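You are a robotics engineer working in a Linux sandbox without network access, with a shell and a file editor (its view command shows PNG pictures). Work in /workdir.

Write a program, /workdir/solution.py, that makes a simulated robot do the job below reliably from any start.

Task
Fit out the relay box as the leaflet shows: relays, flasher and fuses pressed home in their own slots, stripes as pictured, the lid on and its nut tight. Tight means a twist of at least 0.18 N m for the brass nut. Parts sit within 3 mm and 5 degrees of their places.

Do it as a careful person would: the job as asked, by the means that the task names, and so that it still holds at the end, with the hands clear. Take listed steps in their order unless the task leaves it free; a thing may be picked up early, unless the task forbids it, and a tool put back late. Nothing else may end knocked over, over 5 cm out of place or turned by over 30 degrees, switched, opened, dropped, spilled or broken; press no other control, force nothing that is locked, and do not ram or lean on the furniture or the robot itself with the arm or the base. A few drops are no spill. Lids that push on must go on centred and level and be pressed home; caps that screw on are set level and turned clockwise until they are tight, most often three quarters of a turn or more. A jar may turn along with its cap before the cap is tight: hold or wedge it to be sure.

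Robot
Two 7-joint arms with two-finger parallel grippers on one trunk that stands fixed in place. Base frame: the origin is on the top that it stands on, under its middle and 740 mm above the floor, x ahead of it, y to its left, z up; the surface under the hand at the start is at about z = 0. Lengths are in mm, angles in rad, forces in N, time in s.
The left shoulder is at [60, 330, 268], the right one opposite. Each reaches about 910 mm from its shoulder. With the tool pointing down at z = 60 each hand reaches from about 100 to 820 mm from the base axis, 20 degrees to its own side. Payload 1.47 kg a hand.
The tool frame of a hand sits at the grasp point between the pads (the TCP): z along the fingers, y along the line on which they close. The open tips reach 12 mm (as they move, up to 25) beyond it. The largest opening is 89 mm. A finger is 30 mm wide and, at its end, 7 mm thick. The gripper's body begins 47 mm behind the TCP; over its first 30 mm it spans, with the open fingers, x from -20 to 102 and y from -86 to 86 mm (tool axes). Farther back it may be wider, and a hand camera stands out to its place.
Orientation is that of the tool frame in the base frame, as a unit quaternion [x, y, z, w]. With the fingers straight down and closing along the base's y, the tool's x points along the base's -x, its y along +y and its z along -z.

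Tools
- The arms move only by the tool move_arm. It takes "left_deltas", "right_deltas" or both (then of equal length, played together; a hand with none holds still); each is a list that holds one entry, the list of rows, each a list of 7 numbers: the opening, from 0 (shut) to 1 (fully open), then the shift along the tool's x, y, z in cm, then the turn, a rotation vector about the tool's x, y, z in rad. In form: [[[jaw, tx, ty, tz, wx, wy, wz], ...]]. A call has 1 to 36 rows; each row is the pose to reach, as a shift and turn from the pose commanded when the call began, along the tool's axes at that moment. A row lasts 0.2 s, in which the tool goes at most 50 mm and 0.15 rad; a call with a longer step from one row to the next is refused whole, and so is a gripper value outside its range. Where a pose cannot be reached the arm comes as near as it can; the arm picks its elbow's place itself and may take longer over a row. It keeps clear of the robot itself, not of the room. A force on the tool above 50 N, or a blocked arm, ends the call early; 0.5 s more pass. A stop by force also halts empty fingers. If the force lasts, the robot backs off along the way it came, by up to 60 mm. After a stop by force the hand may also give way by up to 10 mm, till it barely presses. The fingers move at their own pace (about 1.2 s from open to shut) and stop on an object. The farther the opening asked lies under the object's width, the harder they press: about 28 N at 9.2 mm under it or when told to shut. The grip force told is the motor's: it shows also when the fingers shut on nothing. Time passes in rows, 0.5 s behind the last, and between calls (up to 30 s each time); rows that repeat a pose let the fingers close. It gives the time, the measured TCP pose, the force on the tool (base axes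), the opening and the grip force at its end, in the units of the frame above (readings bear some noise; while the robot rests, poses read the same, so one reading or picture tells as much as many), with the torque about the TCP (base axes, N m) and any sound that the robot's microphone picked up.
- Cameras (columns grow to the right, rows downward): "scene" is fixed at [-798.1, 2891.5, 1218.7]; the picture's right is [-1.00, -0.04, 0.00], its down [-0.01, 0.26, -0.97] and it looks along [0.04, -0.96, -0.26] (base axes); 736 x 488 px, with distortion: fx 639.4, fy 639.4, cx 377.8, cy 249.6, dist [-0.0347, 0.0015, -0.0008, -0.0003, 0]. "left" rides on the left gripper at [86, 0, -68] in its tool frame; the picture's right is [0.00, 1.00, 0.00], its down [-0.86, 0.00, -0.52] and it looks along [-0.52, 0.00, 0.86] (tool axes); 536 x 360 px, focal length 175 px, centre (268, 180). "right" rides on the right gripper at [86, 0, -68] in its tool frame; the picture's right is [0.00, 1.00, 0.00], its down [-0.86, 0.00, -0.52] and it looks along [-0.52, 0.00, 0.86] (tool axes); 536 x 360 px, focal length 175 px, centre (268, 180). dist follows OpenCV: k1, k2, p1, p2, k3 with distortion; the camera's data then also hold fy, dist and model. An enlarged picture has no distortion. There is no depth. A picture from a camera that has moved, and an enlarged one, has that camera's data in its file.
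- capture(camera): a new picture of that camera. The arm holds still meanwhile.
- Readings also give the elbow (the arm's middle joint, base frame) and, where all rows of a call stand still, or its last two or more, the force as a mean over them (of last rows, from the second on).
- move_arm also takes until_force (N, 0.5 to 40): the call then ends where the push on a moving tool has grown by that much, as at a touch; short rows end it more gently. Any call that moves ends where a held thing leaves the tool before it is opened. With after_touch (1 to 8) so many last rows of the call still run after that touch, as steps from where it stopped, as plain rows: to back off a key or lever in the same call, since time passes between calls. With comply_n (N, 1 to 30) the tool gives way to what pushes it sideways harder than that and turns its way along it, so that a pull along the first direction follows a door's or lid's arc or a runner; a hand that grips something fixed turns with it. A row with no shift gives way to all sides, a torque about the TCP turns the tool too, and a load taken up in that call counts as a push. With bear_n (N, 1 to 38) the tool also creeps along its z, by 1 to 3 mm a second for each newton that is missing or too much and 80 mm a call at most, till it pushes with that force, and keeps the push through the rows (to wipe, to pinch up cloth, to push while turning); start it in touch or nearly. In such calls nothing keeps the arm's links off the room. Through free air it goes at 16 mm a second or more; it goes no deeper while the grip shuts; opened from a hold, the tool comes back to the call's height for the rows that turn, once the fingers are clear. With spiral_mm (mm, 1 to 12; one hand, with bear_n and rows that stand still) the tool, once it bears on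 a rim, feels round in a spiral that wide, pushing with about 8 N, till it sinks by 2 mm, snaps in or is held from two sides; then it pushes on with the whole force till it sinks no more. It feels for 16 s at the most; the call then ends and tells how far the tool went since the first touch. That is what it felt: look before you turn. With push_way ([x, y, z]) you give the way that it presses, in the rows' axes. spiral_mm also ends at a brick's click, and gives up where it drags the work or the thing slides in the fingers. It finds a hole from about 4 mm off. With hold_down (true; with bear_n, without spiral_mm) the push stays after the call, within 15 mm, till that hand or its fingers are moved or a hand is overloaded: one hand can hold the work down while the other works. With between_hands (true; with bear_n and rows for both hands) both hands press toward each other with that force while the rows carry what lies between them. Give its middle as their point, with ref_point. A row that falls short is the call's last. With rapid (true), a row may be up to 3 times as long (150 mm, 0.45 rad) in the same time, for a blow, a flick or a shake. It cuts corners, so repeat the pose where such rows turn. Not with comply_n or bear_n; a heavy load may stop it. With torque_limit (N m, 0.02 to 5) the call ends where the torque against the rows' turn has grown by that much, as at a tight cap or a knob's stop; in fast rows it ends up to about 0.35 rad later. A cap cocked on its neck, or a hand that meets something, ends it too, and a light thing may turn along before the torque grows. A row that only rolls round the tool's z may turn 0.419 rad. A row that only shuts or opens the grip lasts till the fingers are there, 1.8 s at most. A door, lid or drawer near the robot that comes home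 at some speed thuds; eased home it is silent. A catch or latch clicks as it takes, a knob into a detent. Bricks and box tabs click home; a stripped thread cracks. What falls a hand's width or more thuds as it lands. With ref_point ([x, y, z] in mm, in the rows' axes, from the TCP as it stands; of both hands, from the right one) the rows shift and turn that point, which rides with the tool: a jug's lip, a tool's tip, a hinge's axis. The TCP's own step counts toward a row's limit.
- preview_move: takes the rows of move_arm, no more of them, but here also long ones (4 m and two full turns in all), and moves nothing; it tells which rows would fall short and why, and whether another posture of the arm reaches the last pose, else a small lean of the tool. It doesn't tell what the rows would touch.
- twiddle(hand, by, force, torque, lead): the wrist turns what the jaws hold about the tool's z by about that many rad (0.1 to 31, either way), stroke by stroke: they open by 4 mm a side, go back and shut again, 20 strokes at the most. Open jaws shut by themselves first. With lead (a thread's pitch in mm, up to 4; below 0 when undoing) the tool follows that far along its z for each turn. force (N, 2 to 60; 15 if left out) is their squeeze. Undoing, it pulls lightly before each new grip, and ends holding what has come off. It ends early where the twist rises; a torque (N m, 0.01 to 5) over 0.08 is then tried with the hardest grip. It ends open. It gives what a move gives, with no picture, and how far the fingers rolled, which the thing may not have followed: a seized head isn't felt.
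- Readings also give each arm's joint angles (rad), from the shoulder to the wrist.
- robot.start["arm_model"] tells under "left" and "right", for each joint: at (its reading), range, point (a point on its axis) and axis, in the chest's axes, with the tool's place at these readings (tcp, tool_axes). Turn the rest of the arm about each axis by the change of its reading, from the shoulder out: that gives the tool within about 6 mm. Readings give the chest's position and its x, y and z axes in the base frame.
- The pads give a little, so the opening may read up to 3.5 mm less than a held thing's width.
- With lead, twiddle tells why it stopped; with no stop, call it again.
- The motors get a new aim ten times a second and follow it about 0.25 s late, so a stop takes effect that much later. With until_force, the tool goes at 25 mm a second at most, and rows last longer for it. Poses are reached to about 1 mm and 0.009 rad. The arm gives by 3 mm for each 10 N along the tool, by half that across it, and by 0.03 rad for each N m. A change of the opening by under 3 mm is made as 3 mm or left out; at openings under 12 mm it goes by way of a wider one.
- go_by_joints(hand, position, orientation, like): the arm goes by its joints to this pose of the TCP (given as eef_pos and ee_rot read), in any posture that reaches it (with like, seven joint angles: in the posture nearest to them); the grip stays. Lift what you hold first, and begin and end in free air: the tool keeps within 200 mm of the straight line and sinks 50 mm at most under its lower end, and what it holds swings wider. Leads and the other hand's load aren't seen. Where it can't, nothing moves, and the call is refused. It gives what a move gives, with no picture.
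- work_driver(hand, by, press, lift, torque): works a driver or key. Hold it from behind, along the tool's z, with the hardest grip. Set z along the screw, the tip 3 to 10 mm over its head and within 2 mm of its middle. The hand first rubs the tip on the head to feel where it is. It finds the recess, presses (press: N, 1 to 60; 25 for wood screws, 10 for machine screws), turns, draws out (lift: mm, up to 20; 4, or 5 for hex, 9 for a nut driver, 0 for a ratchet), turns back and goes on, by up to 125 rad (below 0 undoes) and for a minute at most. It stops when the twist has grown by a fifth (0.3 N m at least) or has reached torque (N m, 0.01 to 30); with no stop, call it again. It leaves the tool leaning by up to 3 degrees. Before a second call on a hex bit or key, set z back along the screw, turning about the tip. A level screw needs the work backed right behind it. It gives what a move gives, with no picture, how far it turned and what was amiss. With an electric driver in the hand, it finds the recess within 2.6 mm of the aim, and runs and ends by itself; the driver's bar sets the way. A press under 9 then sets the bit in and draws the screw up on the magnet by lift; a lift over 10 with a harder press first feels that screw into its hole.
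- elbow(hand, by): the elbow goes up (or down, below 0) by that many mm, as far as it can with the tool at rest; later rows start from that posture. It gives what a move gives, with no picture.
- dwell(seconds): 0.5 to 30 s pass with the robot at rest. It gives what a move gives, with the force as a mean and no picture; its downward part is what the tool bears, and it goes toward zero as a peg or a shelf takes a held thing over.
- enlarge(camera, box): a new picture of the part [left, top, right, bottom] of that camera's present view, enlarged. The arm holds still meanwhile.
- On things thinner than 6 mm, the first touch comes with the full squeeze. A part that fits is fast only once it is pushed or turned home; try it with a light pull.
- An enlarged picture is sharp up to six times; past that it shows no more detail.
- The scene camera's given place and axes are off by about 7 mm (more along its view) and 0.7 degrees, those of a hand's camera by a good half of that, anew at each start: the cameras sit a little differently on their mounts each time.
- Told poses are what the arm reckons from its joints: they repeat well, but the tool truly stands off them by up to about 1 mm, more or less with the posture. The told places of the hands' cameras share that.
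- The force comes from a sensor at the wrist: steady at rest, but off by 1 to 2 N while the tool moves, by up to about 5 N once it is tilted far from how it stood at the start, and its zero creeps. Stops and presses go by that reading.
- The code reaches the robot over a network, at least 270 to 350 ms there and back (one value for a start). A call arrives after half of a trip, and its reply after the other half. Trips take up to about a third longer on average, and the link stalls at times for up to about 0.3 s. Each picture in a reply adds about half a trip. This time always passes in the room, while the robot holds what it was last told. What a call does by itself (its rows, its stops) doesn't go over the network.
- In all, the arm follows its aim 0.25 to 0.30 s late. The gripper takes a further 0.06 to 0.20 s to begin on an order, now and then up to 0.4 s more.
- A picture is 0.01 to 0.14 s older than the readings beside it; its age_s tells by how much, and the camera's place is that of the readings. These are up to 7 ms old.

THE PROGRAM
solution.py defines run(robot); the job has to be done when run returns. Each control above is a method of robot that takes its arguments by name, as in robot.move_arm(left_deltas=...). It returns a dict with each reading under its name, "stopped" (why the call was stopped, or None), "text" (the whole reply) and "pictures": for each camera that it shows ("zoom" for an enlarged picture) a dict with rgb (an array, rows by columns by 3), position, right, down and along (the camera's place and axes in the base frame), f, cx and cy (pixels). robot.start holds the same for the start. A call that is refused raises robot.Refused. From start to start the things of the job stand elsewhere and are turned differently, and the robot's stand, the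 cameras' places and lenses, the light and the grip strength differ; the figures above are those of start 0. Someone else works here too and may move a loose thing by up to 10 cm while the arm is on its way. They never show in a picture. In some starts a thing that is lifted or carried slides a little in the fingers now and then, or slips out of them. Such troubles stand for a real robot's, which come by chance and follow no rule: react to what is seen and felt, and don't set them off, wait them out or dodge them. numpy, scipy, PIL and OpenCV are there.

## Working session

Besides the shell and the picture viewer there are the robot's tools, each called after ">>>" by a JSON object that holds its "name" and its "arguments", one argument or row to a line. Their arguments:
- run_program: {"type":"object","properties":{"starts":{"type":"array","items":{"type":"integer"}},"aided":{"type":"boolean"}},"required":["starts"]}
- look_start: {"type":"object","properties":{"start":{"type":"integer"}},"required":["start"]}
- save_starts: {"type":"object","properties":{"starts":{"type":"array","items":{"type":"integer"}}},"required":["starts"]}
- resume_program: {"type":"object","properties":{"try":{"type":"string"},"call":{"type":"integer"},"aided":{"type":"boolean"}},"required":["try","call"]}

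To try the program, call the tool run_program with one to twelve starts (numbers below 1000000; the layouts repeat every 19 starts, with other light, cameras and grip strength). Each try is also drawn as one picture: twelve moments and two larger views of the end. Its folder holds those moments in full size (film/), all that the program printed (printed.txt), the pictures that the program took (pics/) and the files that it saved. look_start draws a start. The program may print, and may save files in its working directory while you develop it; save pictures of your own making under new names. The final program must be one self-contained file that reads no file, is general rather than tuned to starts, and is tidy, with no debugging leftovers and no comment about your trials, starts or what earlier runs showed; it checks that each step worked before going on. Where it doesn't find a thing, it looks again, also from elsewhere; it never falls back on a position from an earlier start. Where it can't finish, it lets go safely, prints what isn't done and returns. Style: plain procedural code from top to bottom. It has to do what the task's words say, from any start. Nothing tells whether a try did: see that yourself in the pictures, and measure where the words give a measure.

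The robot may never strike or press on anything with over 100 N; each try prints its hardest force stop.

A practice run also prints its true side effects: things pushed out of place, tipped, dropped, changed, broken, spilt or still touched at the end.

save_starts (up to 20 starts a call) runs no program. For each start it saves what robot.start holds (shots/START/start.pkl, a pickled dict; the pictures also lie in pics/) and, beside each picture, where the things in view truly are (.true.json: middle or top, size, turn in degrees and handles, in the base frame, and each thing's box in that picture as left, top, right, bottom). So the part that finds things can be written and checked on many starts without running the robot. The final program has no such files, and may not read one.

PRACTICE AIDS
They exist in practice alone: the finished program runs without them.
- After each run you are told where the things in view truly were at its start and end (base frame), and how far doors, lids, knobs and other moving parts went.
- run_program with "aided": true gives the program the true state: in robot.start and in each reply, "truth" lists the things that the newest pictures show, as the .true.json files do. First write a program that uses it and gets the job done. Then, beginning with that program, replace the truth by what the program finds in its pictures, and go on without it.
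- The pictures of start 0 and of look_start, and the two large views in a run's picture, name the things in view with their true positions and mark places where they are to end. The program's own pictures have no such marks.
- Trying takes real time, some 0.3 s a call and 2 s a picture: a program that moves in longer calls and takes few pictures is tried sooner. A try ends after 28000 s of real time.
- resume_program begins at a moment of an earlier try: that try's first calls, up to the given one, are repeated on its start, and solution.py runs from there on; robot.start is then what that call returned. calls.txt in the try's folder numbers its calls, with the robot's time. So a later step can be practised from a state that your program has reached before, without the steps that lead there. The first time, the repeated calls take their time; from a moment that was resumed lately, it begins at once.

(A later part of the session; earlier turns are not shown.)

```bash
cd /workdir/dev; cat p1_head.py p2_models.py
```

```text
"""Fits out the relay box: relays, flasher, fuses, lid and nut, in the leaflet's order.

Lengths are in mm.  Poses are 4 x 4 matrices in the base frame.  Each hand camera is first
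calibrated on the box's deck; parts are then measured by fitting their edges in the pictures.
"""
import cv2
import numpy as np
from numpy.linalg import inv, norm
from scipy.optimize import least_squares
from scipy.spatial.transform import Rotation

HANDS = ("left", "right")
S = {}


class Trouble(Exception):
    """A step did not work out."""


# ---------------------------------------------------------------- poses

def pose(R=np.eye(3), p=(0, 0, 0)):
    T = np.eye(4)
    T[:3, :3], T[:3, 3] = R, p
    return T


def shift(x=0.0, y=0.0, z=0.0):
    return pose(p=(x, y, z))


def spin(w):
    return cv2.Rodrigues(np.array(w, float))[0]


def turn(axis, degrees):
    return pose(spin(np.eye(3)["xyz".index(axis)] * np.radians(degrees)))


def rotvec(T):
    return Rotation.from_matrix(T[:3, :3]).as_rotvec()


def small(v):
    """The pose of a shift and a rotation vector."""
    return pose(spin(v[3:6]), v[:3])


def apply(T, points):
    return np.asarray(points, float) @ T[:3, :3].T + T[:3, 3]


def unit(v):
    return v / np.maximum(norm(v, axis=-1, keepdims=True), 1e-9)


def heading(T):
    return np.degrees(np.arctan2(T[1, 0], T[0, 0]))


def down(p, yaw=0.0, pitch=0.0):
    """Tool pointing down at p; at yaw 0 its camera is on the robot's side."""
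    return shift(*p) @ turn("z", yaw) @ turn("y", 180 + pitch)


# ---------------------------------------------------------------- shapes
# An edge sample is a row: point, direction, the normals of its two faces, the way to its
# brighter side (if known), its weight, whether it lies on a smoothly curved face, and the
# radius to which it is rounded.  A block is a pair of a pose and half sizes.

def edge(a, b, n1, n2, brighter=(0, 0, 0), weight=1.0, smooth=0, radius=0.0):
    a, b = np.array(a, float), np.array(b, float)
    length = norm(b - a)
    count = int(np.clip(round(length / 2.5), 1, 16))
    used = max(0.3, 1 - (1.6 + radius) / length)
    centre = (a + b) / 2 - radius * np.add(n1, n2)
    return [[*(centre + (b - a) * used * ((k + 0.5) / count - 0.5)), *unit(b - a),
             *n1, *n2, *brighter, weight, smooth, radius] for k in range(count)]


def sides(outline):
    """Ends and outward normal of each side of an anticlockwise outline."""
    corners = np.c_[outline, np.zeros(len(outline))]
    return [(a, b, unit(np.cross(b - a, (0, 0, 1))))
            for a, b in zip(corners, np.roll(corners, -1, 0))]


def cuboid(length, width, height, radius):
    up, rows, walls = np.array([0.0, 0, 1]), [], sides(oblong(0, 0, length, width))
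    for (a, b, n), (_, _, before) in zip(walls, walls[-1:] + walls):
        rows += edge(a, b, n, -up, radius=radius)
        rows += edge(a + height * up, b + height * up, n, up, radius=radius)
        rows += edge(a, a + height * up, n, before, radius=radius)
    return rows


def lathe(profile, count=30):
    """A round body from its profile: radius and height, from the bottom outward and up."""
    corners = np.insert(np.array(profile, float), 1, 0, axis=1)
    normals = unit(np.cross((0, 1, 0), np.diff(corners, axis=0)))
    step, rows = turn("z", 360 / count), []
    for corner, below, above in zip(corners[1:], normals, normals[1:]):
        rows += edge(corner - (0, 0.5, 0), corner + (0, 0.5, 0), below, above,
                     weight=corner[0] / 13)
    for a, b, n in zip(corners, corners[1:], normals):
        if b[2] - a[2] > 2.5:
            beside = [apply(turn("z", side * 180 / count), n) for side in (-1, 1)]
            rows += edge(a, b, *beside, smooth=1)
    return [row for k in range(count) for row in moved(np.linalg.matrix_power(step, k), rows)]


def mark(outline, z, shade, weight=1.0, face=1):
    """A flat mark; shade is 1 if it is brighter than its ground, -1 if darker, 0 if either."""
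    up = np.array([0.0, 0, 1])
    return [row for a, b, n in sides(outline)
            for row in edge(a + z * up, b + z * up, face * up, face * up, -shade * n, weight)]


def oblong(x, y, length, width):
    return np.array([(-1, -1), (1, -1), (1, 1), (-1, 1)]) * (length / 2, width / 2) + (x, y)


def circle(radius, count=32):
    angles = np.arange(count) * 2 * np.pi / count
    return radius * np.c_[np.cos(angles), np.sin(angles)]


def moved(T, rows):
    rows = np.array(rows, float)
    rows[:, :15] = (rows[:, :15].reshape(-1, 3) @ T[:3, :3].T).reshape(-1, 15)
    rows[:, :3] += T[:3, 3]
    return list(rows)


def block(x, y, z):
    """A block from its ranges along the three axes."""
    ranges = np.sort(np.array([x, y, z], float), axis=1)
    return shift(*ranges.mean(1)), (ranges[:, 1] - ranges[:, 0]) / 2


def placed(T, blocks):
    return [(T @ B, half) for B, half in blocks]


# The box's frame: origin on the deck at the stud, x toward the relays.
DECK_HEIGHT, STUD_LENGTH, BOARD_HEIGHT = 58.0, 68.0, 12.0
RELAY_SEATS = [shift(29, 46 * (1.5 - k)) for k in range(4)]
FUSE_SEATS = [shift(-22, 29 * (2.5 - k)) for k in range(6)]
LID_SEAT, NUT_SEAT = shift(z=43), shift(z=53)
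RELAY_PINS = [(8.5, 0, 1), (0, 8.5, 0), (0, -8.5, 0), (-8.5, 0, 0)]
FLASHER_PINS = [(8, 0, 1), (-3, 8, 0), (-3, -8, 0)]


def deck_shape():
    marks = []
    for seat in FUSE_SEATS:
        x, y = seat[:2, 3]
        marks += [(oblong(x, y, 27.1, 3.9), -1), (oblong(x - 25, y, 11.2, 24.2), 1)]
    for seat, pins in zip(RELAY_SEATS, [RELAY_PINS] * 3 + [FLASHER_PINS]):
        x, y = seat[:2, 3]
        marks.append((oblong(x + 19, y, 4.2, 22.2), 1) if pins is RELAY_PINS
                     else (oblong(x + 19, y, 4.2, 12), -1))
        marks += [(oblong(x + dx, y + dy, *((3.9, 9.1) if across else (9.1, 3.9))), -1)
                  for dx, dy, across in pins]
    rows = mark(oblong(0, 0, 108, 188), 0, 1, 0.5)
    drawing = np.zeros((4 * 106, 4 * 182), "f4")
    for corners, shade in marks:
        rows += mark(corners, 0, shade, 1 if shade > 0 else 0.6)
        corners = (corners[:, ::-1] + (91, 53)) * 4
        cv2.fillConvexPoly(drawing, corners.round().astype(int), 0.4 if shade > 0 else -1)
    return {"edges": np.array(rows), "solid": [block((-3, 3), (-3, 3), (0, STUD_LENGTH))],
            "drawing": drawing}


def blade(width, length):
    """A flat blade that hangs from the origin, in the x-z plane."""
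    w = width / 2
    outline = [(-w, 0), (-w, 1.8 - length), (1.5 - w, -length), (w - 1.5, -length),
               (w, 1.8 - length), (w, 0)]
    rows = [row for a, b, n in sides(outline)[:-1]
            for row in edge(a, b, (0, 0, 1), (0, 0, -1))]
    return moved(turn("x", 90), rows)


def round_solid(radius, low, high):
    B, half = block((-0.92 * radius, 0.92 * radius), (-0.38 * radius, 0.38 * radius), (low, high))
    return [(turn("z", angle) @ B, half) for angle in (0, 45, 90, 135)]


# A part's frame has its origin in the middle of the face that it is seated on, and the box's
# axes once it is home.  Its rests are the ways in which it can lie, each with the turn about
# the vertical after which it looks the same; its twins are the turns that leave it unchanged.
# To be fitted it is held from above, "bite" mm deep, with the tool at one of its "holds".
UPRIGHT, INVERTED, LYING = np.eye(4), turn("x", 180), turn("x", 90)


def fuse_shape():
    rows = cuboid(29.2, 8.7, 21.6, 0.8)
    for x in (-8.1, 8.1):
        rows += moved(shift(x), blade(8.2, 12.7))
    body = block((-14.6, 14.6), (-4.45, 4.45), (0, 21.6))
    return {"edges": np.array(rows), "half": (14.6, 4.45), "height": 21.6, "pins": 12.7,
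            "solid": [body], "blocks": [body, block((-12.2, 12.2), (-0.5, 0.5), (-12.7, 0))],
            "rests": [(UPRIGHT, 180), (INVERTED, 180), (turn("y", 90), 360)]
            + [(turn("x", tilt), 360) for tilt in (55, 90, 125)]
            + [(turn("y", roll) @ LYING, 360) for roll in (-30, 30)],
            "twins": (0, 180), "holds": (0, 180), "bite": 11, "round": False}


def plug_shape(rows, half, height, pins, solid, step):
    for x, y, across in pins:
        rows += moved(shift(x, y) @ turn("z", 90 * across), blade(6.3, 11.3))
    return {"edges": np.array(rows), "half": (half, half), "height": height, "pins": 11.0,
            "solid": solid, "blocks": solid + [block((-11.7, 9), (-9, 9), (-11, 0))],
            "rests": [(UPRIGHT, 360), (INVERTED, 360)]
            + [(LYING @ turn("z", roll), 360) for roll in range(0, 360, step)],
            "twins": (0,), "holds": range(0, 360, step), "bite": 12, "round": step < 90}


def relay_shape():
    rows = cuboid(27.8, 27.8, 26.1, 1.3) + mark(oblong(10, 0, 4.3, 22.2), 26.1, 1, 2)
    return plug_shape(rows, 14, 26, RELAY_PINS, [block((-14, 14), (-14, 14), (0, 26))], 90)


def flasher_shape():
    rows = lathe([(0, 0), (14.85, 0), (14.7, 29.8), (13, 32), (0, 32)])
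    rows += mark(oblong(8, 0, 4, 12), 32, -1, 3)
    return plug_shape(rows, 14.8, 32, FLASHER_PINS, round_solid(14.8, 0, 32), 45)


def nut_shape():
    rows = lathe([(0, 0), (7.2, 0), (7.2, 5), (13.3, 5), (13.3, 14.2), (12.9, 15), (0, 15)])
    rows += mark(circle(3.9, 16), 15, 0) + mark(circle(3.9, 16), 0, 0, face=-1)
    solid = round_solid(13.3, 5, 15) + round_solid(7.2, 0, 5)
    return {"edges": np.array(rows), "half": (13.3, 13.3), "height": 15.0, "pins": 0.0,
            "solid": solid, "blocks": solid,
            "rests": [(UPRIGHT, 1), (INVERTED, 1)]
            + [(turn("x", tilt), 360) for tilt in (30, 60, 90, 120, 150)],
            "twins": range(0, 360, 30), "holds": range(0, 360, 30), "bite": 10, "round": True}


def lid_shape():
    """The lid is told by its handle; the clear cover hangs 52 mm below that."""
    rows = cuboid(39.8, 79.4, 10, 1.5) + mark(circle(3.9, 16), 10, 0, 2)
    handle = block((-20, 20), (-40, 40), (0, 10))
    return {"edges": np.array(rows), "half": (20, 40), "height": 10.0, "pins": 52.0,
            "solid": [handle], "blocks": [handle, block((-59, 59), (-99, 99), (-52, 0))],
            "rests": [(UPRIGHT, 180)],
            "twins": (0, 180), "holds": (90, 270), "bite": 8, "round": False}


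def leaflet_shape():
    """The leaflet's leaning face, from the middle of its foot."""
    face = turn("y", -70)
    return {"edges": np.array(moved(face, mark(oblong(141, 0, 282, 420), 0, 0))), "solid": [],
            "blocks": placed(face, [block((0, 282), (-210, 210), (-60, 0))])}


DECK, FUSE, RELAY, FLASHER = deck_shape(), fuse_shape(), relay_shape(), flasher_shape()
NUT, LID, LEAFLET = nut_shape(), lid_shape(), leaflet_shape()

# What the box stands on and is made of, in its own frame.
BOARD = block((-170, 100), (-370, 370), (-58, -46))
RACKS = [block((-135, -85), (130, 350), (-46, -28)), block((-10, 40), (132, 350), (-46, -28))]
HOUSING = [block((-68, 68), (-115, 115), (-46, -36)), block((-59, 59), (-99, 99), (-36, -6)),
           block((-8, 8), (-115, 115), (-36, -14)), block((-54, 54), (-94, 94), (-6, 0))]
TABLE = block((-2000, 2000), (-2000, 2000), (-100, 0))
PEDESTALS = [*placed(shift(60, 330), round_solid(65, 0, 270)),
             *placed(shift(60, -330), round_solid(65, 0, 270)),
             block((-40, 40), (-40, 40), (0, 900))]

# Each kind of part: its shape and its paint, as hue, hue tolerance, least and most
# saturation, and least and most brightness (the deck's is 1).
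KINDS = {"black relay": (RELAY, (0, 999, -1, 0.6, -1, 0.38)),
         "purple relay": (RELAY, (321, 20, 0.2, 2, 0.3, 2)),
         "flasher": (FLASHER, (0, 999, -1, 0.13, 0.9, 2)),
         "green fuse": (FUSE, (130, 18, 0.38, 2, 0.45, 2)),
         "orange fuse": (FUSE, (21, 9, 0.45, 2, 0.6, 2)),
         "yellow fuse": (FUSE, (56, 10, 0.3, 2, 0.6, 2)),
         "blue fuse": (FUSE, (222, 14, 0.45, 2, 0.62, 2)),
         "red fuse": (FUSE, (-2, 11, 0.45, 2, 0.55, 2)),
         "lid": (LID, (0, 999, -1, 0.1, 0.25, 0.62)),
         "nut": (NUT, (40, 10, 0.55, 2, 0.25, 1.2))}

# The leaflet's steps, with the seats counted from its left.
PLUGS = [*zip(["black relay", "black relay", "purple relay", "flasher"], RELAY_SEATS),
         *zip(["green fuse", "orange fuse", "yellow fuse", "blue fuse", "yellow fuse", "red fuse"],
              FUSE_SEATS)]
```

```bash
cd /workdir/dev; cat p3_fit.py
```

```text
# ---------------------------------------------------------------- fitting shapes to pictures

def make_view(picture, hand):
    axes = np.array([picture["right"], picture["down"], picture["along"]]).T
    rgb = np.ascontiguousarray(picture["rgb"])
    tone = cv2.GaussianBlur(255 * (rgb.astype("f4") / 255) ** 0.7, (0, 0), 0.8)
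    return {"hand": hand, "rgb": rgb, "tone": tone, "f": picture["f"], "hide": [],
            "centre": np.array([picture["cx"], picture["cy"]]) - 0.5,
            "told": pose(Rotation.from_matrix(axes).as_matrix(), picture["position"])}


def camera(view):
    return view["told"] @ S["mount_error"][view["hand"]]


def project(view, M, points):
    """Pixels of points whose frame has the pose M in the camera's."""
    c = apply(M, points)
    return c[..., :2] / np.maximum(c[..., 2:], 1) * view["f"] + view["centre"]


def sample(image, pixels):
    flat = pixels.astype("f4").reshape(len(pixels), -1, 2)
    values = cv2.remap(image, flat, None, cv2.INTER_LINEAR, borderMode=cv2.BORDER_REPLICATE)
    return values.reshape(pixels.shape[:-1] + image.shape[2:])


def in_picture(view, pixels, border=3):
    return ((pixels > border) & (pixels < np.array(view["rgb"].shape[1::-1]) - border)).all(-1)


def stacked(blocks):
    return np.array([B for B, _ in blocks]), np.array([half for _, half in blocks])


def hidden(points, eye, blocks, grow=0.0):
    """Which points have one of the blocks between them and the eye."""
    if not blocks:
        return np.zeros(len(points), bool)
    B, half = stacked(blocks)
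    start, half = (points - B[:, None, :3, 3]) @ B[:, :3, :3], half[:, None] + grow
    way = (eye - points) @ B[:, :3, :3] + 1e-9
    a, b = (-half - start) / way, (half - start) / way
    return (np.minimum(a, b).max(2).clip(0) < np.maximum(a, b).min(2).clip(max=1)).any(0)


def outline(view, shape, T):
    """The shape's edge samples that the view shows: points, pixels, normals, signs, weights."""
    M = inv(camera(view)) @ T
    eye, rows = inv(M)[:3, 3], shape["edges"]
    ray = unit(eye - rows[:, :3])
    first, second = (rows[:, 6:9] * ray).sum(1), (rows[:, 9:12] * ray).sum(1)
    crease = (first > 0) & (second > 0) & (np.abs(first - second) > 1e-6)
    keep = (np.maximum(first, second) > 0) & ~(crease & (rows[:, 16] > 0))
    keep &= np.abs((rows[:, 3:6] * ray).sum(1)) < 0.93
    rows, crease, ray = rows[keep], crease[keep], ray[keep]
    outward, grazed = unit(rows[:, 6:9] + rows[:, 9:12]), unit(np.cross(rows[:, 3:6], ray))
    grazed *= np.sign((grazed * outward).sum(1, keepdims=True))
    points = rows[:, :3] + rows[:, 17:] * np.where(crease[:, None], outward, grazed)
    pixels = project(view, M, points)
    keep = in_picture(view, pixels) & ~hidden(points, eye, shape["solid"], -0.8)
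    keep &= ~hidden(apply(T, points), apply(T, eye), view["hide"], -0.8)
    rows, crease, points, pixels = rows[keep], crease[keep], points[keep], pixels[keep]
    normals = unit(project(view, M, points + 0.1 * rows[:, 3:6]) - pixels)[:, ::-1] * (1, -1)
    bright = project(view, M, points + 0.1 * rows[:, 12:15]) - pixels
    signs = np.sign((bright * normals).sum(1).round(9))
    return points, pixels, normals, signs, rows[:, 15] * np.where(crease, 0.4, 1)


def edge_offsets(view, pixels, normals, signs, reach):
    """How far along each normal the picture's edge lies (pixels), and how clear it is (0..1)."""
    steps = np.arange(-np.ceil(reach) - 1, np.ceil(reach) + 1.1, 0.5)
    line = pixels[:, None] + steps[:, None] * normals[:, None]
    along = (normals[:, ::-1] * (1, -1))[:, None]
    profile = sum(sample(view["tone"], line + k * along) for k in (-3, -1.5, 0, 1.5, 3)) / 5
    slope, steps = profile[:, 3:] - profile[:, :-3], steps[1:-2] + 0.25
    strength = norm(slope, axis=2) * (signs[:, None] * slope.sum(2) >= 0)
    left, mid, right = strength[:, :-2], strength[:, 1:-1], strength[:, 2:]
    peak = (mid >= left) & (mid > right)
    merit = peak * np.sqrt(mid) * np.exp(-0.7 * (steps[1:-1] / reach) ** 2)
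    at = np.arange(len(pixels)), merit.argmax(1)
    bend = np.minimum(left[at] - 2 * mid[at] + right[at], -1e-6)
    offsets = steps[1:-1][at[1]] + 0.25 * np.clip((left[at] - right[at]) / bend, -1, 1)
    return offsets, peak[at] * np.clip((mid[at] - 3) / 9, 0, 1)


def matches(view, shape, T, reach):
    """Edge samples, with the pixels where the picture has them; reach is in mm."""
    points, pixels, normals, signs, weight = outline(view, shape, T)
    scale = view["f"] / max(20, (inv(camera(view)) @ T)[2, 3])
    if not len(points):
        return points, pixels, normals, weight, weight, scale
    offsets, clear = edge_offsets(view, pixels, normals, signs, max(1.5, reach * scale))
    return points, pixels + offsets[:, None] * normals, normals, weight, clear, scale


def refine(views, shape, T, spread, axes=np.eye(4), reaches=(2.5, 2, 1.5, 1, 0.7, 0.5, 0.5)):
    """Fits the pose; spread tells how far it may be off (mm and degrees, in the given axes).

    Gives the pose and the share of its edges that the pictures bear out.
    """
    prior, Q = T, np.kron(np.eye(2), axes[:3, :3].T @ T[:3, :3])
    stiffness = Q.T / (np.array(spread) * np.r_[1, 1, 1, np.radians([1, 1, 1])]) ** 2 @ Q
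    for reach in reaches:
        found = [(view, matches(view, shape, T, reach)) for view in views]
        for _ in range(2):
            off = inv(prior) @ T
            H, g = stiffness, -stiffness @ np.r_[off[:3, 3], rotvec(off)]
            borne = total = 1e-9
            for view, (points, pixels, normals, weight, clear, scale) in found:
                M = inv(camera(view)) @ T
                c = apply(M, points)
                miss = ((pixels - project(view, M, points)) * normals).sum(1) / scale
                pull = np.c_[normals, -(normals * c[:, :2]).sum(1) / c[:, 2]]
                pull = (pull * (view["f"] / scale / c[:, 2:])) @ M[:3, :3]
                J = np.c_[pull, np.cross(points, pull)]
                w = weight * clear / (1 + (miss / max(0.4 * reach, 0.5 / scale)) ** 2) / 0.3
                H, g = H + (J.T * w) @ J, g + (J.T * w) @ miss
                borne += (weight * clear * np.exp(-(miss / max(0.5, 1.2 / scale)) ** 2)).sum()
                total += weight.sum()
            T = T @ small(np.linalg.solve(H, g))
    return T, borne / max(total, 15)


def edge_maps(view, slack):
    """For eight directions, how clear an edge there is within slack pixels of each pixel."""
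    slack = int(np.clip(round(slack), 1, 12))
    cache = view.setdefault("maps", {})
    if slack not in cache:
        tone = cv2.GaussianBlur(view["tone"], (0, 0), 0.5 + 0.15 * slack)
        gx, gy = (cv2.Sobel(tone, cv2.CV_32F, 1 - k, k) / 8 for k in (0, 1))
        xx, xy, yy = (gx * gx).sum(2), (gx * gy).sum(2), (gy * gy).sum(2)
        angle, size = 0.5 * np.arctan2(2 * xy, xx - yy), np.sqrt(xx + yy)
        size = np.clip((size - 1.5) / 4, 0, 1) * (size > 0.8 * cv2.dilate(size, np.ones((5, 5))))
        disc = cv2.getStructuringElement(cv2.MORPH_ELLIPSE, (2 * slack + 1,) * 2)
        maps = [cv2.dilate((size * np.cos(angle - k * np.pi / 8) ** 16).astype("f4"), disc)
                for k in range(8)]
        cache[slack] = np.array([cv2.GaussianBlur(m, (0, 0), 0.6 * slack) for m in maps])
    return cache[slack]


def sweep(views, shape, T, offsets, slack):
    """How well the shape's edges are borne out when it is shifted by each of the offsets."""
    borne, total = np.zeros(len(offsets)), 0
    for view in views:
        points, _, normals, _, weight = outline(view, shape, T)
        M = inv(camera(view))
        maps = edge_maps(view, slack * view["f"] / max(20, (M @ T)[2, 3]))
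        pixels = project(view, M, apply(T, points) + offsets[:, None])
        u, v = np.rint(pixels).astype(int).transpose(2, 0, 1)
        way = np.rint(np.arctan2(normals[:, 1], normals[:, 0]) * 8 / np.pi).astype(int) % 8
        found = maps[way, v.clip(0, maps.shape[1] - 1), u.clip(0, maps.shape[2] - 1)]
        borne += (found * in_picture(view, pixels, 0)) @ weight
        total += weight.sum()
    return borne / max(total, 15)


def slid(views, shape, T, offsets, slack=1.2):
    """The best of the shifted poses, after its score."""
    scores = sweep(views, shape, T, offsets, slack)
    return scores.max(), shift(*offsets[scores.argmax()]) @ T


def best(guesses, count):
    return [T for _, T in sorted(guesses, key=lambda guess: -guess[0])[:count]]


def grid(*axes):
    return np.array(np.meshgrid(*axes, indexing="ij"), float).reshape(len(axes), -1).T


def span(reach, step):
    return np.arange(-(reach // step), reach // step + 1) * step


def plan_view(view, T, xs, ys):
    """The picture laid onto the x-y plane of T (rows along x), and where it has pixels."""
    points = np.c_[grid(xs, ys), np.zeros(len(xs) * len(ys))].reshape(len(xs), len(ys), 3)
    pixels = project(view, inv(camera(view)) @ T, points)
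    return sample(view["rgb"], pixels), in_picture(view, pixels, 1)


def match_deck(view, T, reach, step):
    """The deck's best match within reach of T, at T's heading and height."""
    rows, columns = 2 * int(53 / step) + 1, 2 * int(91 / step) + 1
    drawing = cv2.resize(DECK["drawing"], (columns, rows), interpolation=cv2.INTER_AREA)
    n = int(reach / step)
    xs, ys = ((np.arange(size + 2 * n) - size // 2 - n) * step for size in (rows, columns))
    rgb, valid = plan_view(view, T, xs, ys)
    grey = rgb.astype("f4").mean(2)
    detail = (grey - cv2.GaussianBlur(grey, (0, 0), 6 / step)) * valid + 1e-3 * grey
    drawing = cv2.GaussianBlur(drawing - cv2.GaussianBlur(drawing, (0, 0), 6 / step), (0, 0), 0.7)
    _, score, _, (j, i) = cv2.minMaxLoc(cv2.matchTemplate(detail, drawing, cv2.TM_CCOEFF_NORMED))
    return T @ shift((i - n) * step, (j - n) * step), score


def calibrate(hand, views, box):
    """Finds how the hand's camera sits on its mount, and the box, from views of the deck."""
    sigma = np.r_[5, 5, 5, [0.01] * 3, 20, 20, 0.2, 0.1,
                  np.tile([0.4, 0.4, 0.4, 0.001, 0.001, 0.001], len(views))]
    found, whites = [], []
    for view in views:
        T = max((match_deck(view, shift(z=z) @ box, 20, 1.0) for z in span(12, 2)),
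                key=lambda match: match[1])[0]
        T, score = refine([view], DECK, T, (9, 9, 9, 1, 1, 1),
                          reaches=(1.5, 1.2, 1, 0.8, 0.5, 0.5))
        if score < 0.5:
            raise Trouble("the box's deck is not plain in the %s camera" % hand)
        found.append(matches(view, DECK, T, 0.5))
        rgb, valid = plan_view(view, T, span(50, 2), span(90, 2))
        whites.append(np.median(rgb[valid], axis=0))
    S["white"][hand] = np.median(whites, axis=0)

    def residuals(x):
        T = box @ small([*x[6:9], 0, 0, x[9]])
        out = [x / sigma]
        for k, (view, (points, pixels, normals, weight, clear, _)) in enumerate(zip(views, found)):
            M = inv(view["told"] @ small(x[10 + 6 * k:16 + 6 * k]) @ small(x[:6])) @ T
            miss = ((project(view, M, points) - pixels) * normals).sum(1)
            out.append(weight * clear * miss)
        return np.concatenate(out)

    x = np.zeros(len(sigma))
    S["mount_error"][hand] = np.eye(4)
    x = least_squares(residuals, x, x_scale=sigma).x
    S["mount_error"][hand] = small(x[:6])
    return box @ small([*x[6:9], 0, 0, x[9]])
```

```bash
cd /workdir/dev; cat p4_find.py p5_move.py
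```

```text
# ---------------------------------------------------------------- finding parts

PART_HEIGHT = 28


def middle(shape, T):
    return apply(T, (0, 0, shape["height"] / 2))


def hsv_of(view):
    if "hsv" not in view:
        balanced = cv2.GaussianBlur(view["rgb"], (0, 0), 0.8) / S["white"][view["hand"]]
        view["hsv"] = cv2.cvtColor(balanced.astype("f4"), cv2.COLOR_RGB2HSV)
    return view["hsv"]


def paint_match(hsv, kind):
    hue, tolerance, pale, vivid, dark, bright = KINDS[kind][1]
    h, s, v = np.moveaxis(hsv, -1, 0)
    margins = [(tolerance - np.abs((h - hue + 180) % 360 - 180)) / 6,
               (s - pale) / 0.1, (vivid - s) / 0.06, (v - dark) / 0.12, (bright - v) / 0.12]
    return np.clip(np.min(margins, axis=0) + 0.5, 0, 1).astype("f4")


def paint_map(view, kind):
    cache = view.setdefault("paint", {})
    if kind not in cache:
        cache[kind] = paint_match(hsv_of(view), kind)
    return cache[kind]


def sees(view, point, border=8):
    eye = camera(view)
    return (in_picture(view, project(view, inv(eye), point), border)
            and not hidden(point[None], eye[:3, 3], view["hide"])[0])


def paint_share(views, kind, T):
    """How much of the part's body shows its paint, in the view that shows it best."""
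    shape, shares = KINDS[kind][0], [0.0]
    points = apply(T, grid(*[(-0.6, 0, 0.6)] * 3) * (*shape["half"], shape["height"] / 2)
                   + (0, 0, shape["height"] / 2))
    for view in views:
        pixels = project(view, inv(camera(view)), points)
        shown = in_picture(view, pixels) & ~hidden(points, camera(view)[:3, 3], view["hide"])
        if shown.sum() > 8:
            shares.append(sample(paint_map(view, kind), pixels[shown]).mean())
    return max(shares)


def peaks(image, least, radius):
    size = 2 * int(radius) + 1
    return np.argwhere((image > least) & (image == cv2.dilate(image, np.ones((size, size)))))


def patches(view, kind):
    """Places where the view may show a part of this kind."""
    if kind == "lid":
        return handle_places(view)
    radius = 10 * view["f"] / norm(camera(view)[:3, 3] - ground_point(view, PART_HEIGHT))
    paint = paint_map(view, kind)
    inner, outer = (cv2.GaussianBlur(paint, (0, 0), k * radius) for k in (0.55, 2.2))
    return [ground_point(view, PART_HEIGHT, (column, row))
            for row, column in peaks(inner - outer, 0.16, radius)]


def handle_places(view):
    """The lid's handle is about as grey as the board, so it is sought by its outline."""
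    T = shift(*ground_point(view, BOARD_HEIGHT + LID["pins"]))
    reach = min(150, 270 * norm((camera(view) - T)[:3, 3]) / view["f"])
    steps = span(reach, 3)
    offsets = grid(steps, steps, [0])
    view = dict(view, hide=[], maps=view.setdefault("maps", {}))
    scores = np.max([sweep([view], LID, T @ turn("z", yaw), offsets, 2.5)
                     for yaw in range(0, 180, 6)], axis=0).reshape(len(steps), -1)
    found = sorted(peaks(scores, 0.25, 8), key=lambda at: -scores[tuple(at)])
    return [middle(LID, T) + (*steps[at], 0) for at in found[:4]]


def ground_point(view, height, pixel=None):
    """Where the ray through a pixel (else through the picture's middle) meets a level plane."""
    pixel = np.array(view["rgb"].shape[1::-1]) / 2 if pixel is None else pixel
    eye = camera(view)
    ray = eye[:3, :3] @ np.r_[(pixel - view["centre"]) / view["f"], 1]
    return eye[:3, 3] + ray * (height - eye[2, 3]) / min(ray[2], -0.05)


def corners(blocks):
    return np.concatenate([apply(B, grid(*[(-1, 1)] * 3) * half) for B, half in blocks])


def fixtures():
    return [TABLE, *placed(S["box"], [BOARD, *RACKS, *HOUSING, *DECK["solid"]])]


def floor_under(point):
    """The height of the highest fixed top under a point."""
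    return max(B[2, 3] + half[2] for B, half in fixtures()
               if B is TABLE[0] or (np.abs(apply(inv(B), point)) < half)[:2].all())


def about(point, rotation):
    return shift(*point) @ rotation @ shift(*-point)


def level_pose(shape, T):
    """The pose in which the part would rest squarely on what is under it, if T is near one."""
    centre = middle(shape, T)
    up = np.eye(3)[np.abs(T[2, :3]).argmax()]
    if shape["round"] and not up[2]:
        up = unit(T[2, :3] * (1, 1, 0))
    up = T[:3, :3] @ up * np.sign(T[2, :3] @ up)
    T = about(centre, pose(spin(np.cross(up, (0, 0, 1))))) @ T
    lifts = [floor_under(centre + (dx, dy, 0)) - corners(placed(T, shape[body]))[:, 2].min()
             for body in ("solid", "blocks") for dx, dy in grid((-4, 0, 4), (-4, 0, 4))]
    lift = min(lifts, key=abs)
    return shift(z=lift) @ T if abs(lift) < 6 and up[2] > 0.975 else None


def fit_part(views, kind, T):
    """Fits a part's pose, squarely at rest where the pictures allow that."""
    shape = KINDS[kind][0]
    T, score = refine(views, shape, T, (4, 4, 4, 10, 10, 10))
    level = level_pose(shape, T)
    if level is not None:
        level, level_score = refine(views, shape, level, (4, 4, 0.1, 0.02, 0.02, 10))
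        if level_score > 0.87 * score:
            T, score = level, max(score, level_score) + 0.03
    sunk = floor_under(middle(shape, T)) - middle(shape, T)[2]
    paint = paint_share(views, kind, T)
    merit = score * min(1, 0.4 + paint) * (1 if sunk < 0 else 0.8)
    return {"kind": kind, "T": T, "merit": merit, "paint": paint}


def rough_poses(view, kind, point, reach):
    """The likeliest ways for a part to lie near a point, as one view has them."""
    shape, guesses = KINDS[kind][0], []
    offsets = grid(span(reach, 1.5), span(reach, 1.5), [0])
    paint = cv2.blur(paint_map(view, kind), (9, 9))
    painted = 0.7 + 0.3 * sample(paint, project(view, inv(camera(view)), point + offsets))
    view = dict(view, hide=[], maps=view.setdefault("maps", {}))
    for rest, period in shape["rests"]:
        turned = []
        for yaw in range(0, period, 5 if shape is LID else 10):
            T = shift(*point) @ turn("z", yaw) @ rest @ shift(z=-shape["height"] / 2)
            scores = sweep([view], shape, T, offsets, 1.2) * painted
            turned.append((scores.max(), shift(*offsets[scores.argmax()]) @ T))
        guesses += sorted(turned, key=lambda guess: -guess[0])[:2]
    return sorted(guesses, key=lambda guess: -guess[0])


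def locate(views, kind, point):
    """Finds a part, lying or leaning in any way, that the first view shows near a point."""
    shape, fits = KINDS[kind][0], []
    rough = best(rough_poses(views[0], kind, point, 9), 10)
    ray = unit(point - camera(views[0])[:3, 3])
    offsets = (span(30, 1.5)[:, None, None] * ray
               + grid(span(1.5, 1.5), span(1.5, 1.5), [0])).reshape(-1, 3)
    for angle in (0, 18):
        leans = [turn("z", way) @ turn("x", angle) @ turn("z", -way)
                 for way in range(0, 360 if angle else 1, 45)]
        guesses = [slid(views, shape, about(middle(shape, T), lean) @ T, offsets)
                   for T in rough for lean in leans]
        fits += [fit_part(views, kind, T) for T in best(guesses, 5)]
        found = max(fits, key=lambda part: part["merit"])
        if found["merit"] > 0.8:
            break
    return found


def find_leaflet(views):
    offsets = grid(span(60, 4), span(160, 4), [0]) @ S["box"][:3, :3].T
    guesses = [slid(views, LEAFLET, S["box"] @ shift(150, 0, -DECK_HEIGHT) @ turn("z", yaw),
                    offsets, 3) for yaw in span(9, 1.5)]
    return refine(views, LEAFLET, best(guesses, 1)[0], (5, 5, 1, 0.1, 1, 2), reaches=(4, 3, 2))


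# ---------------------------------------------------------------- room to move

FULL_OPENING = 88.9
PALM = [block((-36, 36), (-52, 52), (-150, -46)), block((72, 112), (-13, 13), (-102, -65)),
        block((36, 72), (-13, 13), (-125, -80)), block((-58, -30), (-18, 18), (-125, -80)),
        block((-48, 48), (-48, 48), (-270, -150))]


def tip_depth(opening):
    """How far the finger tips reach beyond the TCP."""
    return np.sqrt(54.7 ** 2 - (opening / 2 - 9.45) ** 2) - 30


def gripper(opening):
    """The hand's blocks in its tool frame; the fingers thicken in steps toward the palm."""
    steps = ((15, 7, 0), (10, 13.5, 9.5), (14, 26, 41), (14, 38, 48), (14, 50, 55))
    return [block((-half, half), (side * opening / 2, side * (opening / 2 + thick)),
                  (-47, tip_depth(opening) - back))
            for half, thick, back in steps for side in (-1, 1)] + PALM


def clearance(first, second):
    """The least gap between two sets of blocks, or a bit less; below 0 they overlap."""
    (A, a), (B, b) = stacked(first), stacked(second)
    R = np.einsum("aij,bik->abkj", A[:, :3, :3], B[:, :3, :3])
    t = np.einsum("aij,abi->abj", A[:, :3, :3], B[None, :, :3, 3] - A[:, None, :3, 3])
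    own = np.broadcast_to(np.eye(3), R.shape)
    crossed = np.cross(own[:, :, :, None], R[:, :, None]).reshape(*t.shape[:2], 9, 3)
    axes = unit(np.concatenate([own, R, crossed + (1e-5, 0, 0)], axis=2))
    apart = (np.abs(axes @ t[..., None]) - np.abs(axes) @ a[:, None, :, None]
             - np.abs(axes @ R.swapaxes(2, 3)) @ b[None, :, :, None])
    return apart.max(axis=(2, 3)).min()


def arm_pose(hand, joints):
    """The tool's pose, and a point on each joint's axis with that axis."""
    model, T = S["arms"][hand], shift(*S["reading"]["chest position"])
    points, axes = [], []
    for axis, point, zero, angle in zip(np.array(model["axis"]), np.array(model["point"]),
                                        model["at"], joints):
        points.append(apply(T, point))
        axes.append(T[:3, :3] @ axis)
        R = spin(axis * (angle - zero))
        T = T @ pose(R, point - R @ point)
    return T @ pose(np.array(model["tool_axes"]).T, model["tcp"]), np.array(points), np.array(axes)


def joint_margin(hand, path):
    """How far from their stops the joints stay along a path (rad)."""
    joints = np.array(S["reading"][hand + "_joint angles"], float)
    low, high = np.array(S["arms"][hand]["range"]).T
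    margins = []
    for T in path[::-3][::-1]:
        for _ in range(12):
            F, points, axes = arm_pose(hand, joints)
            miss = np.r_[(T - F)[:3, 3] / 300, cv2.Rodrigues(T[:3, :3] @ F[:3, :3].T)[0].ravel()]
            if norm(miss) < 5e-3:
                break
            J = np.vstack([np.cross(axes, F[:3, 3] - points).T / 300, axes.T])
            step = J.T @ np.linalg.solve(J @ J.T + 1e-3 * np.eye(6), miss)
            joints += step * min(1, 0.4 / np.abs(step).max())
        else:
            return -1
        margins.append(min((joints - low).min(), (high - joints).min()))
    return min(margins[-1], min(margins) + 0.1)


# ---------------------------------------------------------------- moving

def call(control, **arguments):
    reply = getattr(S["robot"], control)(**arguments)
    if "left_eef_pos" in reply:
        S["reading"] = reply
    return reply


def tcp(hand):
    reading = S["reading"]
    return pose(Rotation.from_quat(reading[hand + "_ee_rot"]).as_matrix(),
                reading[hand + "_eef_pos"])


def width(hand):
    return S["reading"][hand + "_grip_width"]


def other(hand):
    return HANDS[1 - HANDS.index(hand)]


def line(A, B, laps=0, step=45):
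    """Poses from A to B; laps adds full rolls about the tool's z."""
    z = A[:3, :3].T @ B[:3, 2]
    swing = unit(np.cross((0, 0, 1), z)) * np.arccos(np.clip(z[2], -1, 1))
    roll = rotvec(spin(-swing) @ A[:3, :3].T @ B[:3, :3])[2] + 2 * np.pi * laps
    way = (B - A)[:3, 3]
    count = int(max(norm(way) / step, (norm(swing) + abs(roll)) / 0.145)) + 1
    return [pose(A[:3, :3] @ spin(swing * t) @ spin((0, 0, roll * t)), A[:3, 3] + way * t)
            for t in np.arange(1, count + 1) / count]


def rows_for(hand, path):
    steps = [inv(S["aim"][hand]) @ T for T in path]
    jaw = min(1, S["opening"][hand] / FULL_OPENING)
    return {hand + "_deltas": [[[float(v) for v in (jaw, *D[:3, 3] / 10, *rotvec(D))]
                                for D in steps]]}


def play(hand, path, opening=None, **options):
    """Takes the tool through the poses; tells whether it went unhindered."""
    if opening is not None:
        S["opening"][hand] = opening
    for k in range(0, len(path), 21):
        piece = path[k:k + 21]
        stopped = call("move_arm", **rows_for(hand, piece), **options)["stopped"]
        miss = inv(piece[-1]) @ tcp(hand)
        miss = np.r_[miss[:3, 3], rotvec(miss)]
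        close = not stopped and norm(miss[:3]) < 1.3 and norm(miss[3:]) < 0.012
        S["aim"][hand] = piece[-1] @ small(0.3 * miss) if close else tcp(hand)
        if stopped:
            return False
    return True


def move(hand, T, opening=None, step=45, **options):
    return play(hand, line(S["aim"][hand], T, step=step), opening, **options)


def advance(hand, distance, opening=None, step=45, **options):
    """Moves the tool along its own axis."""
    return move(hand, S["aim"][hand] @ shift(z=distance), opening, step, **options)


def set_jaws(hand, opening):
    play(hand, [S["aim"][hand]], opening)
    return width(hand)
```

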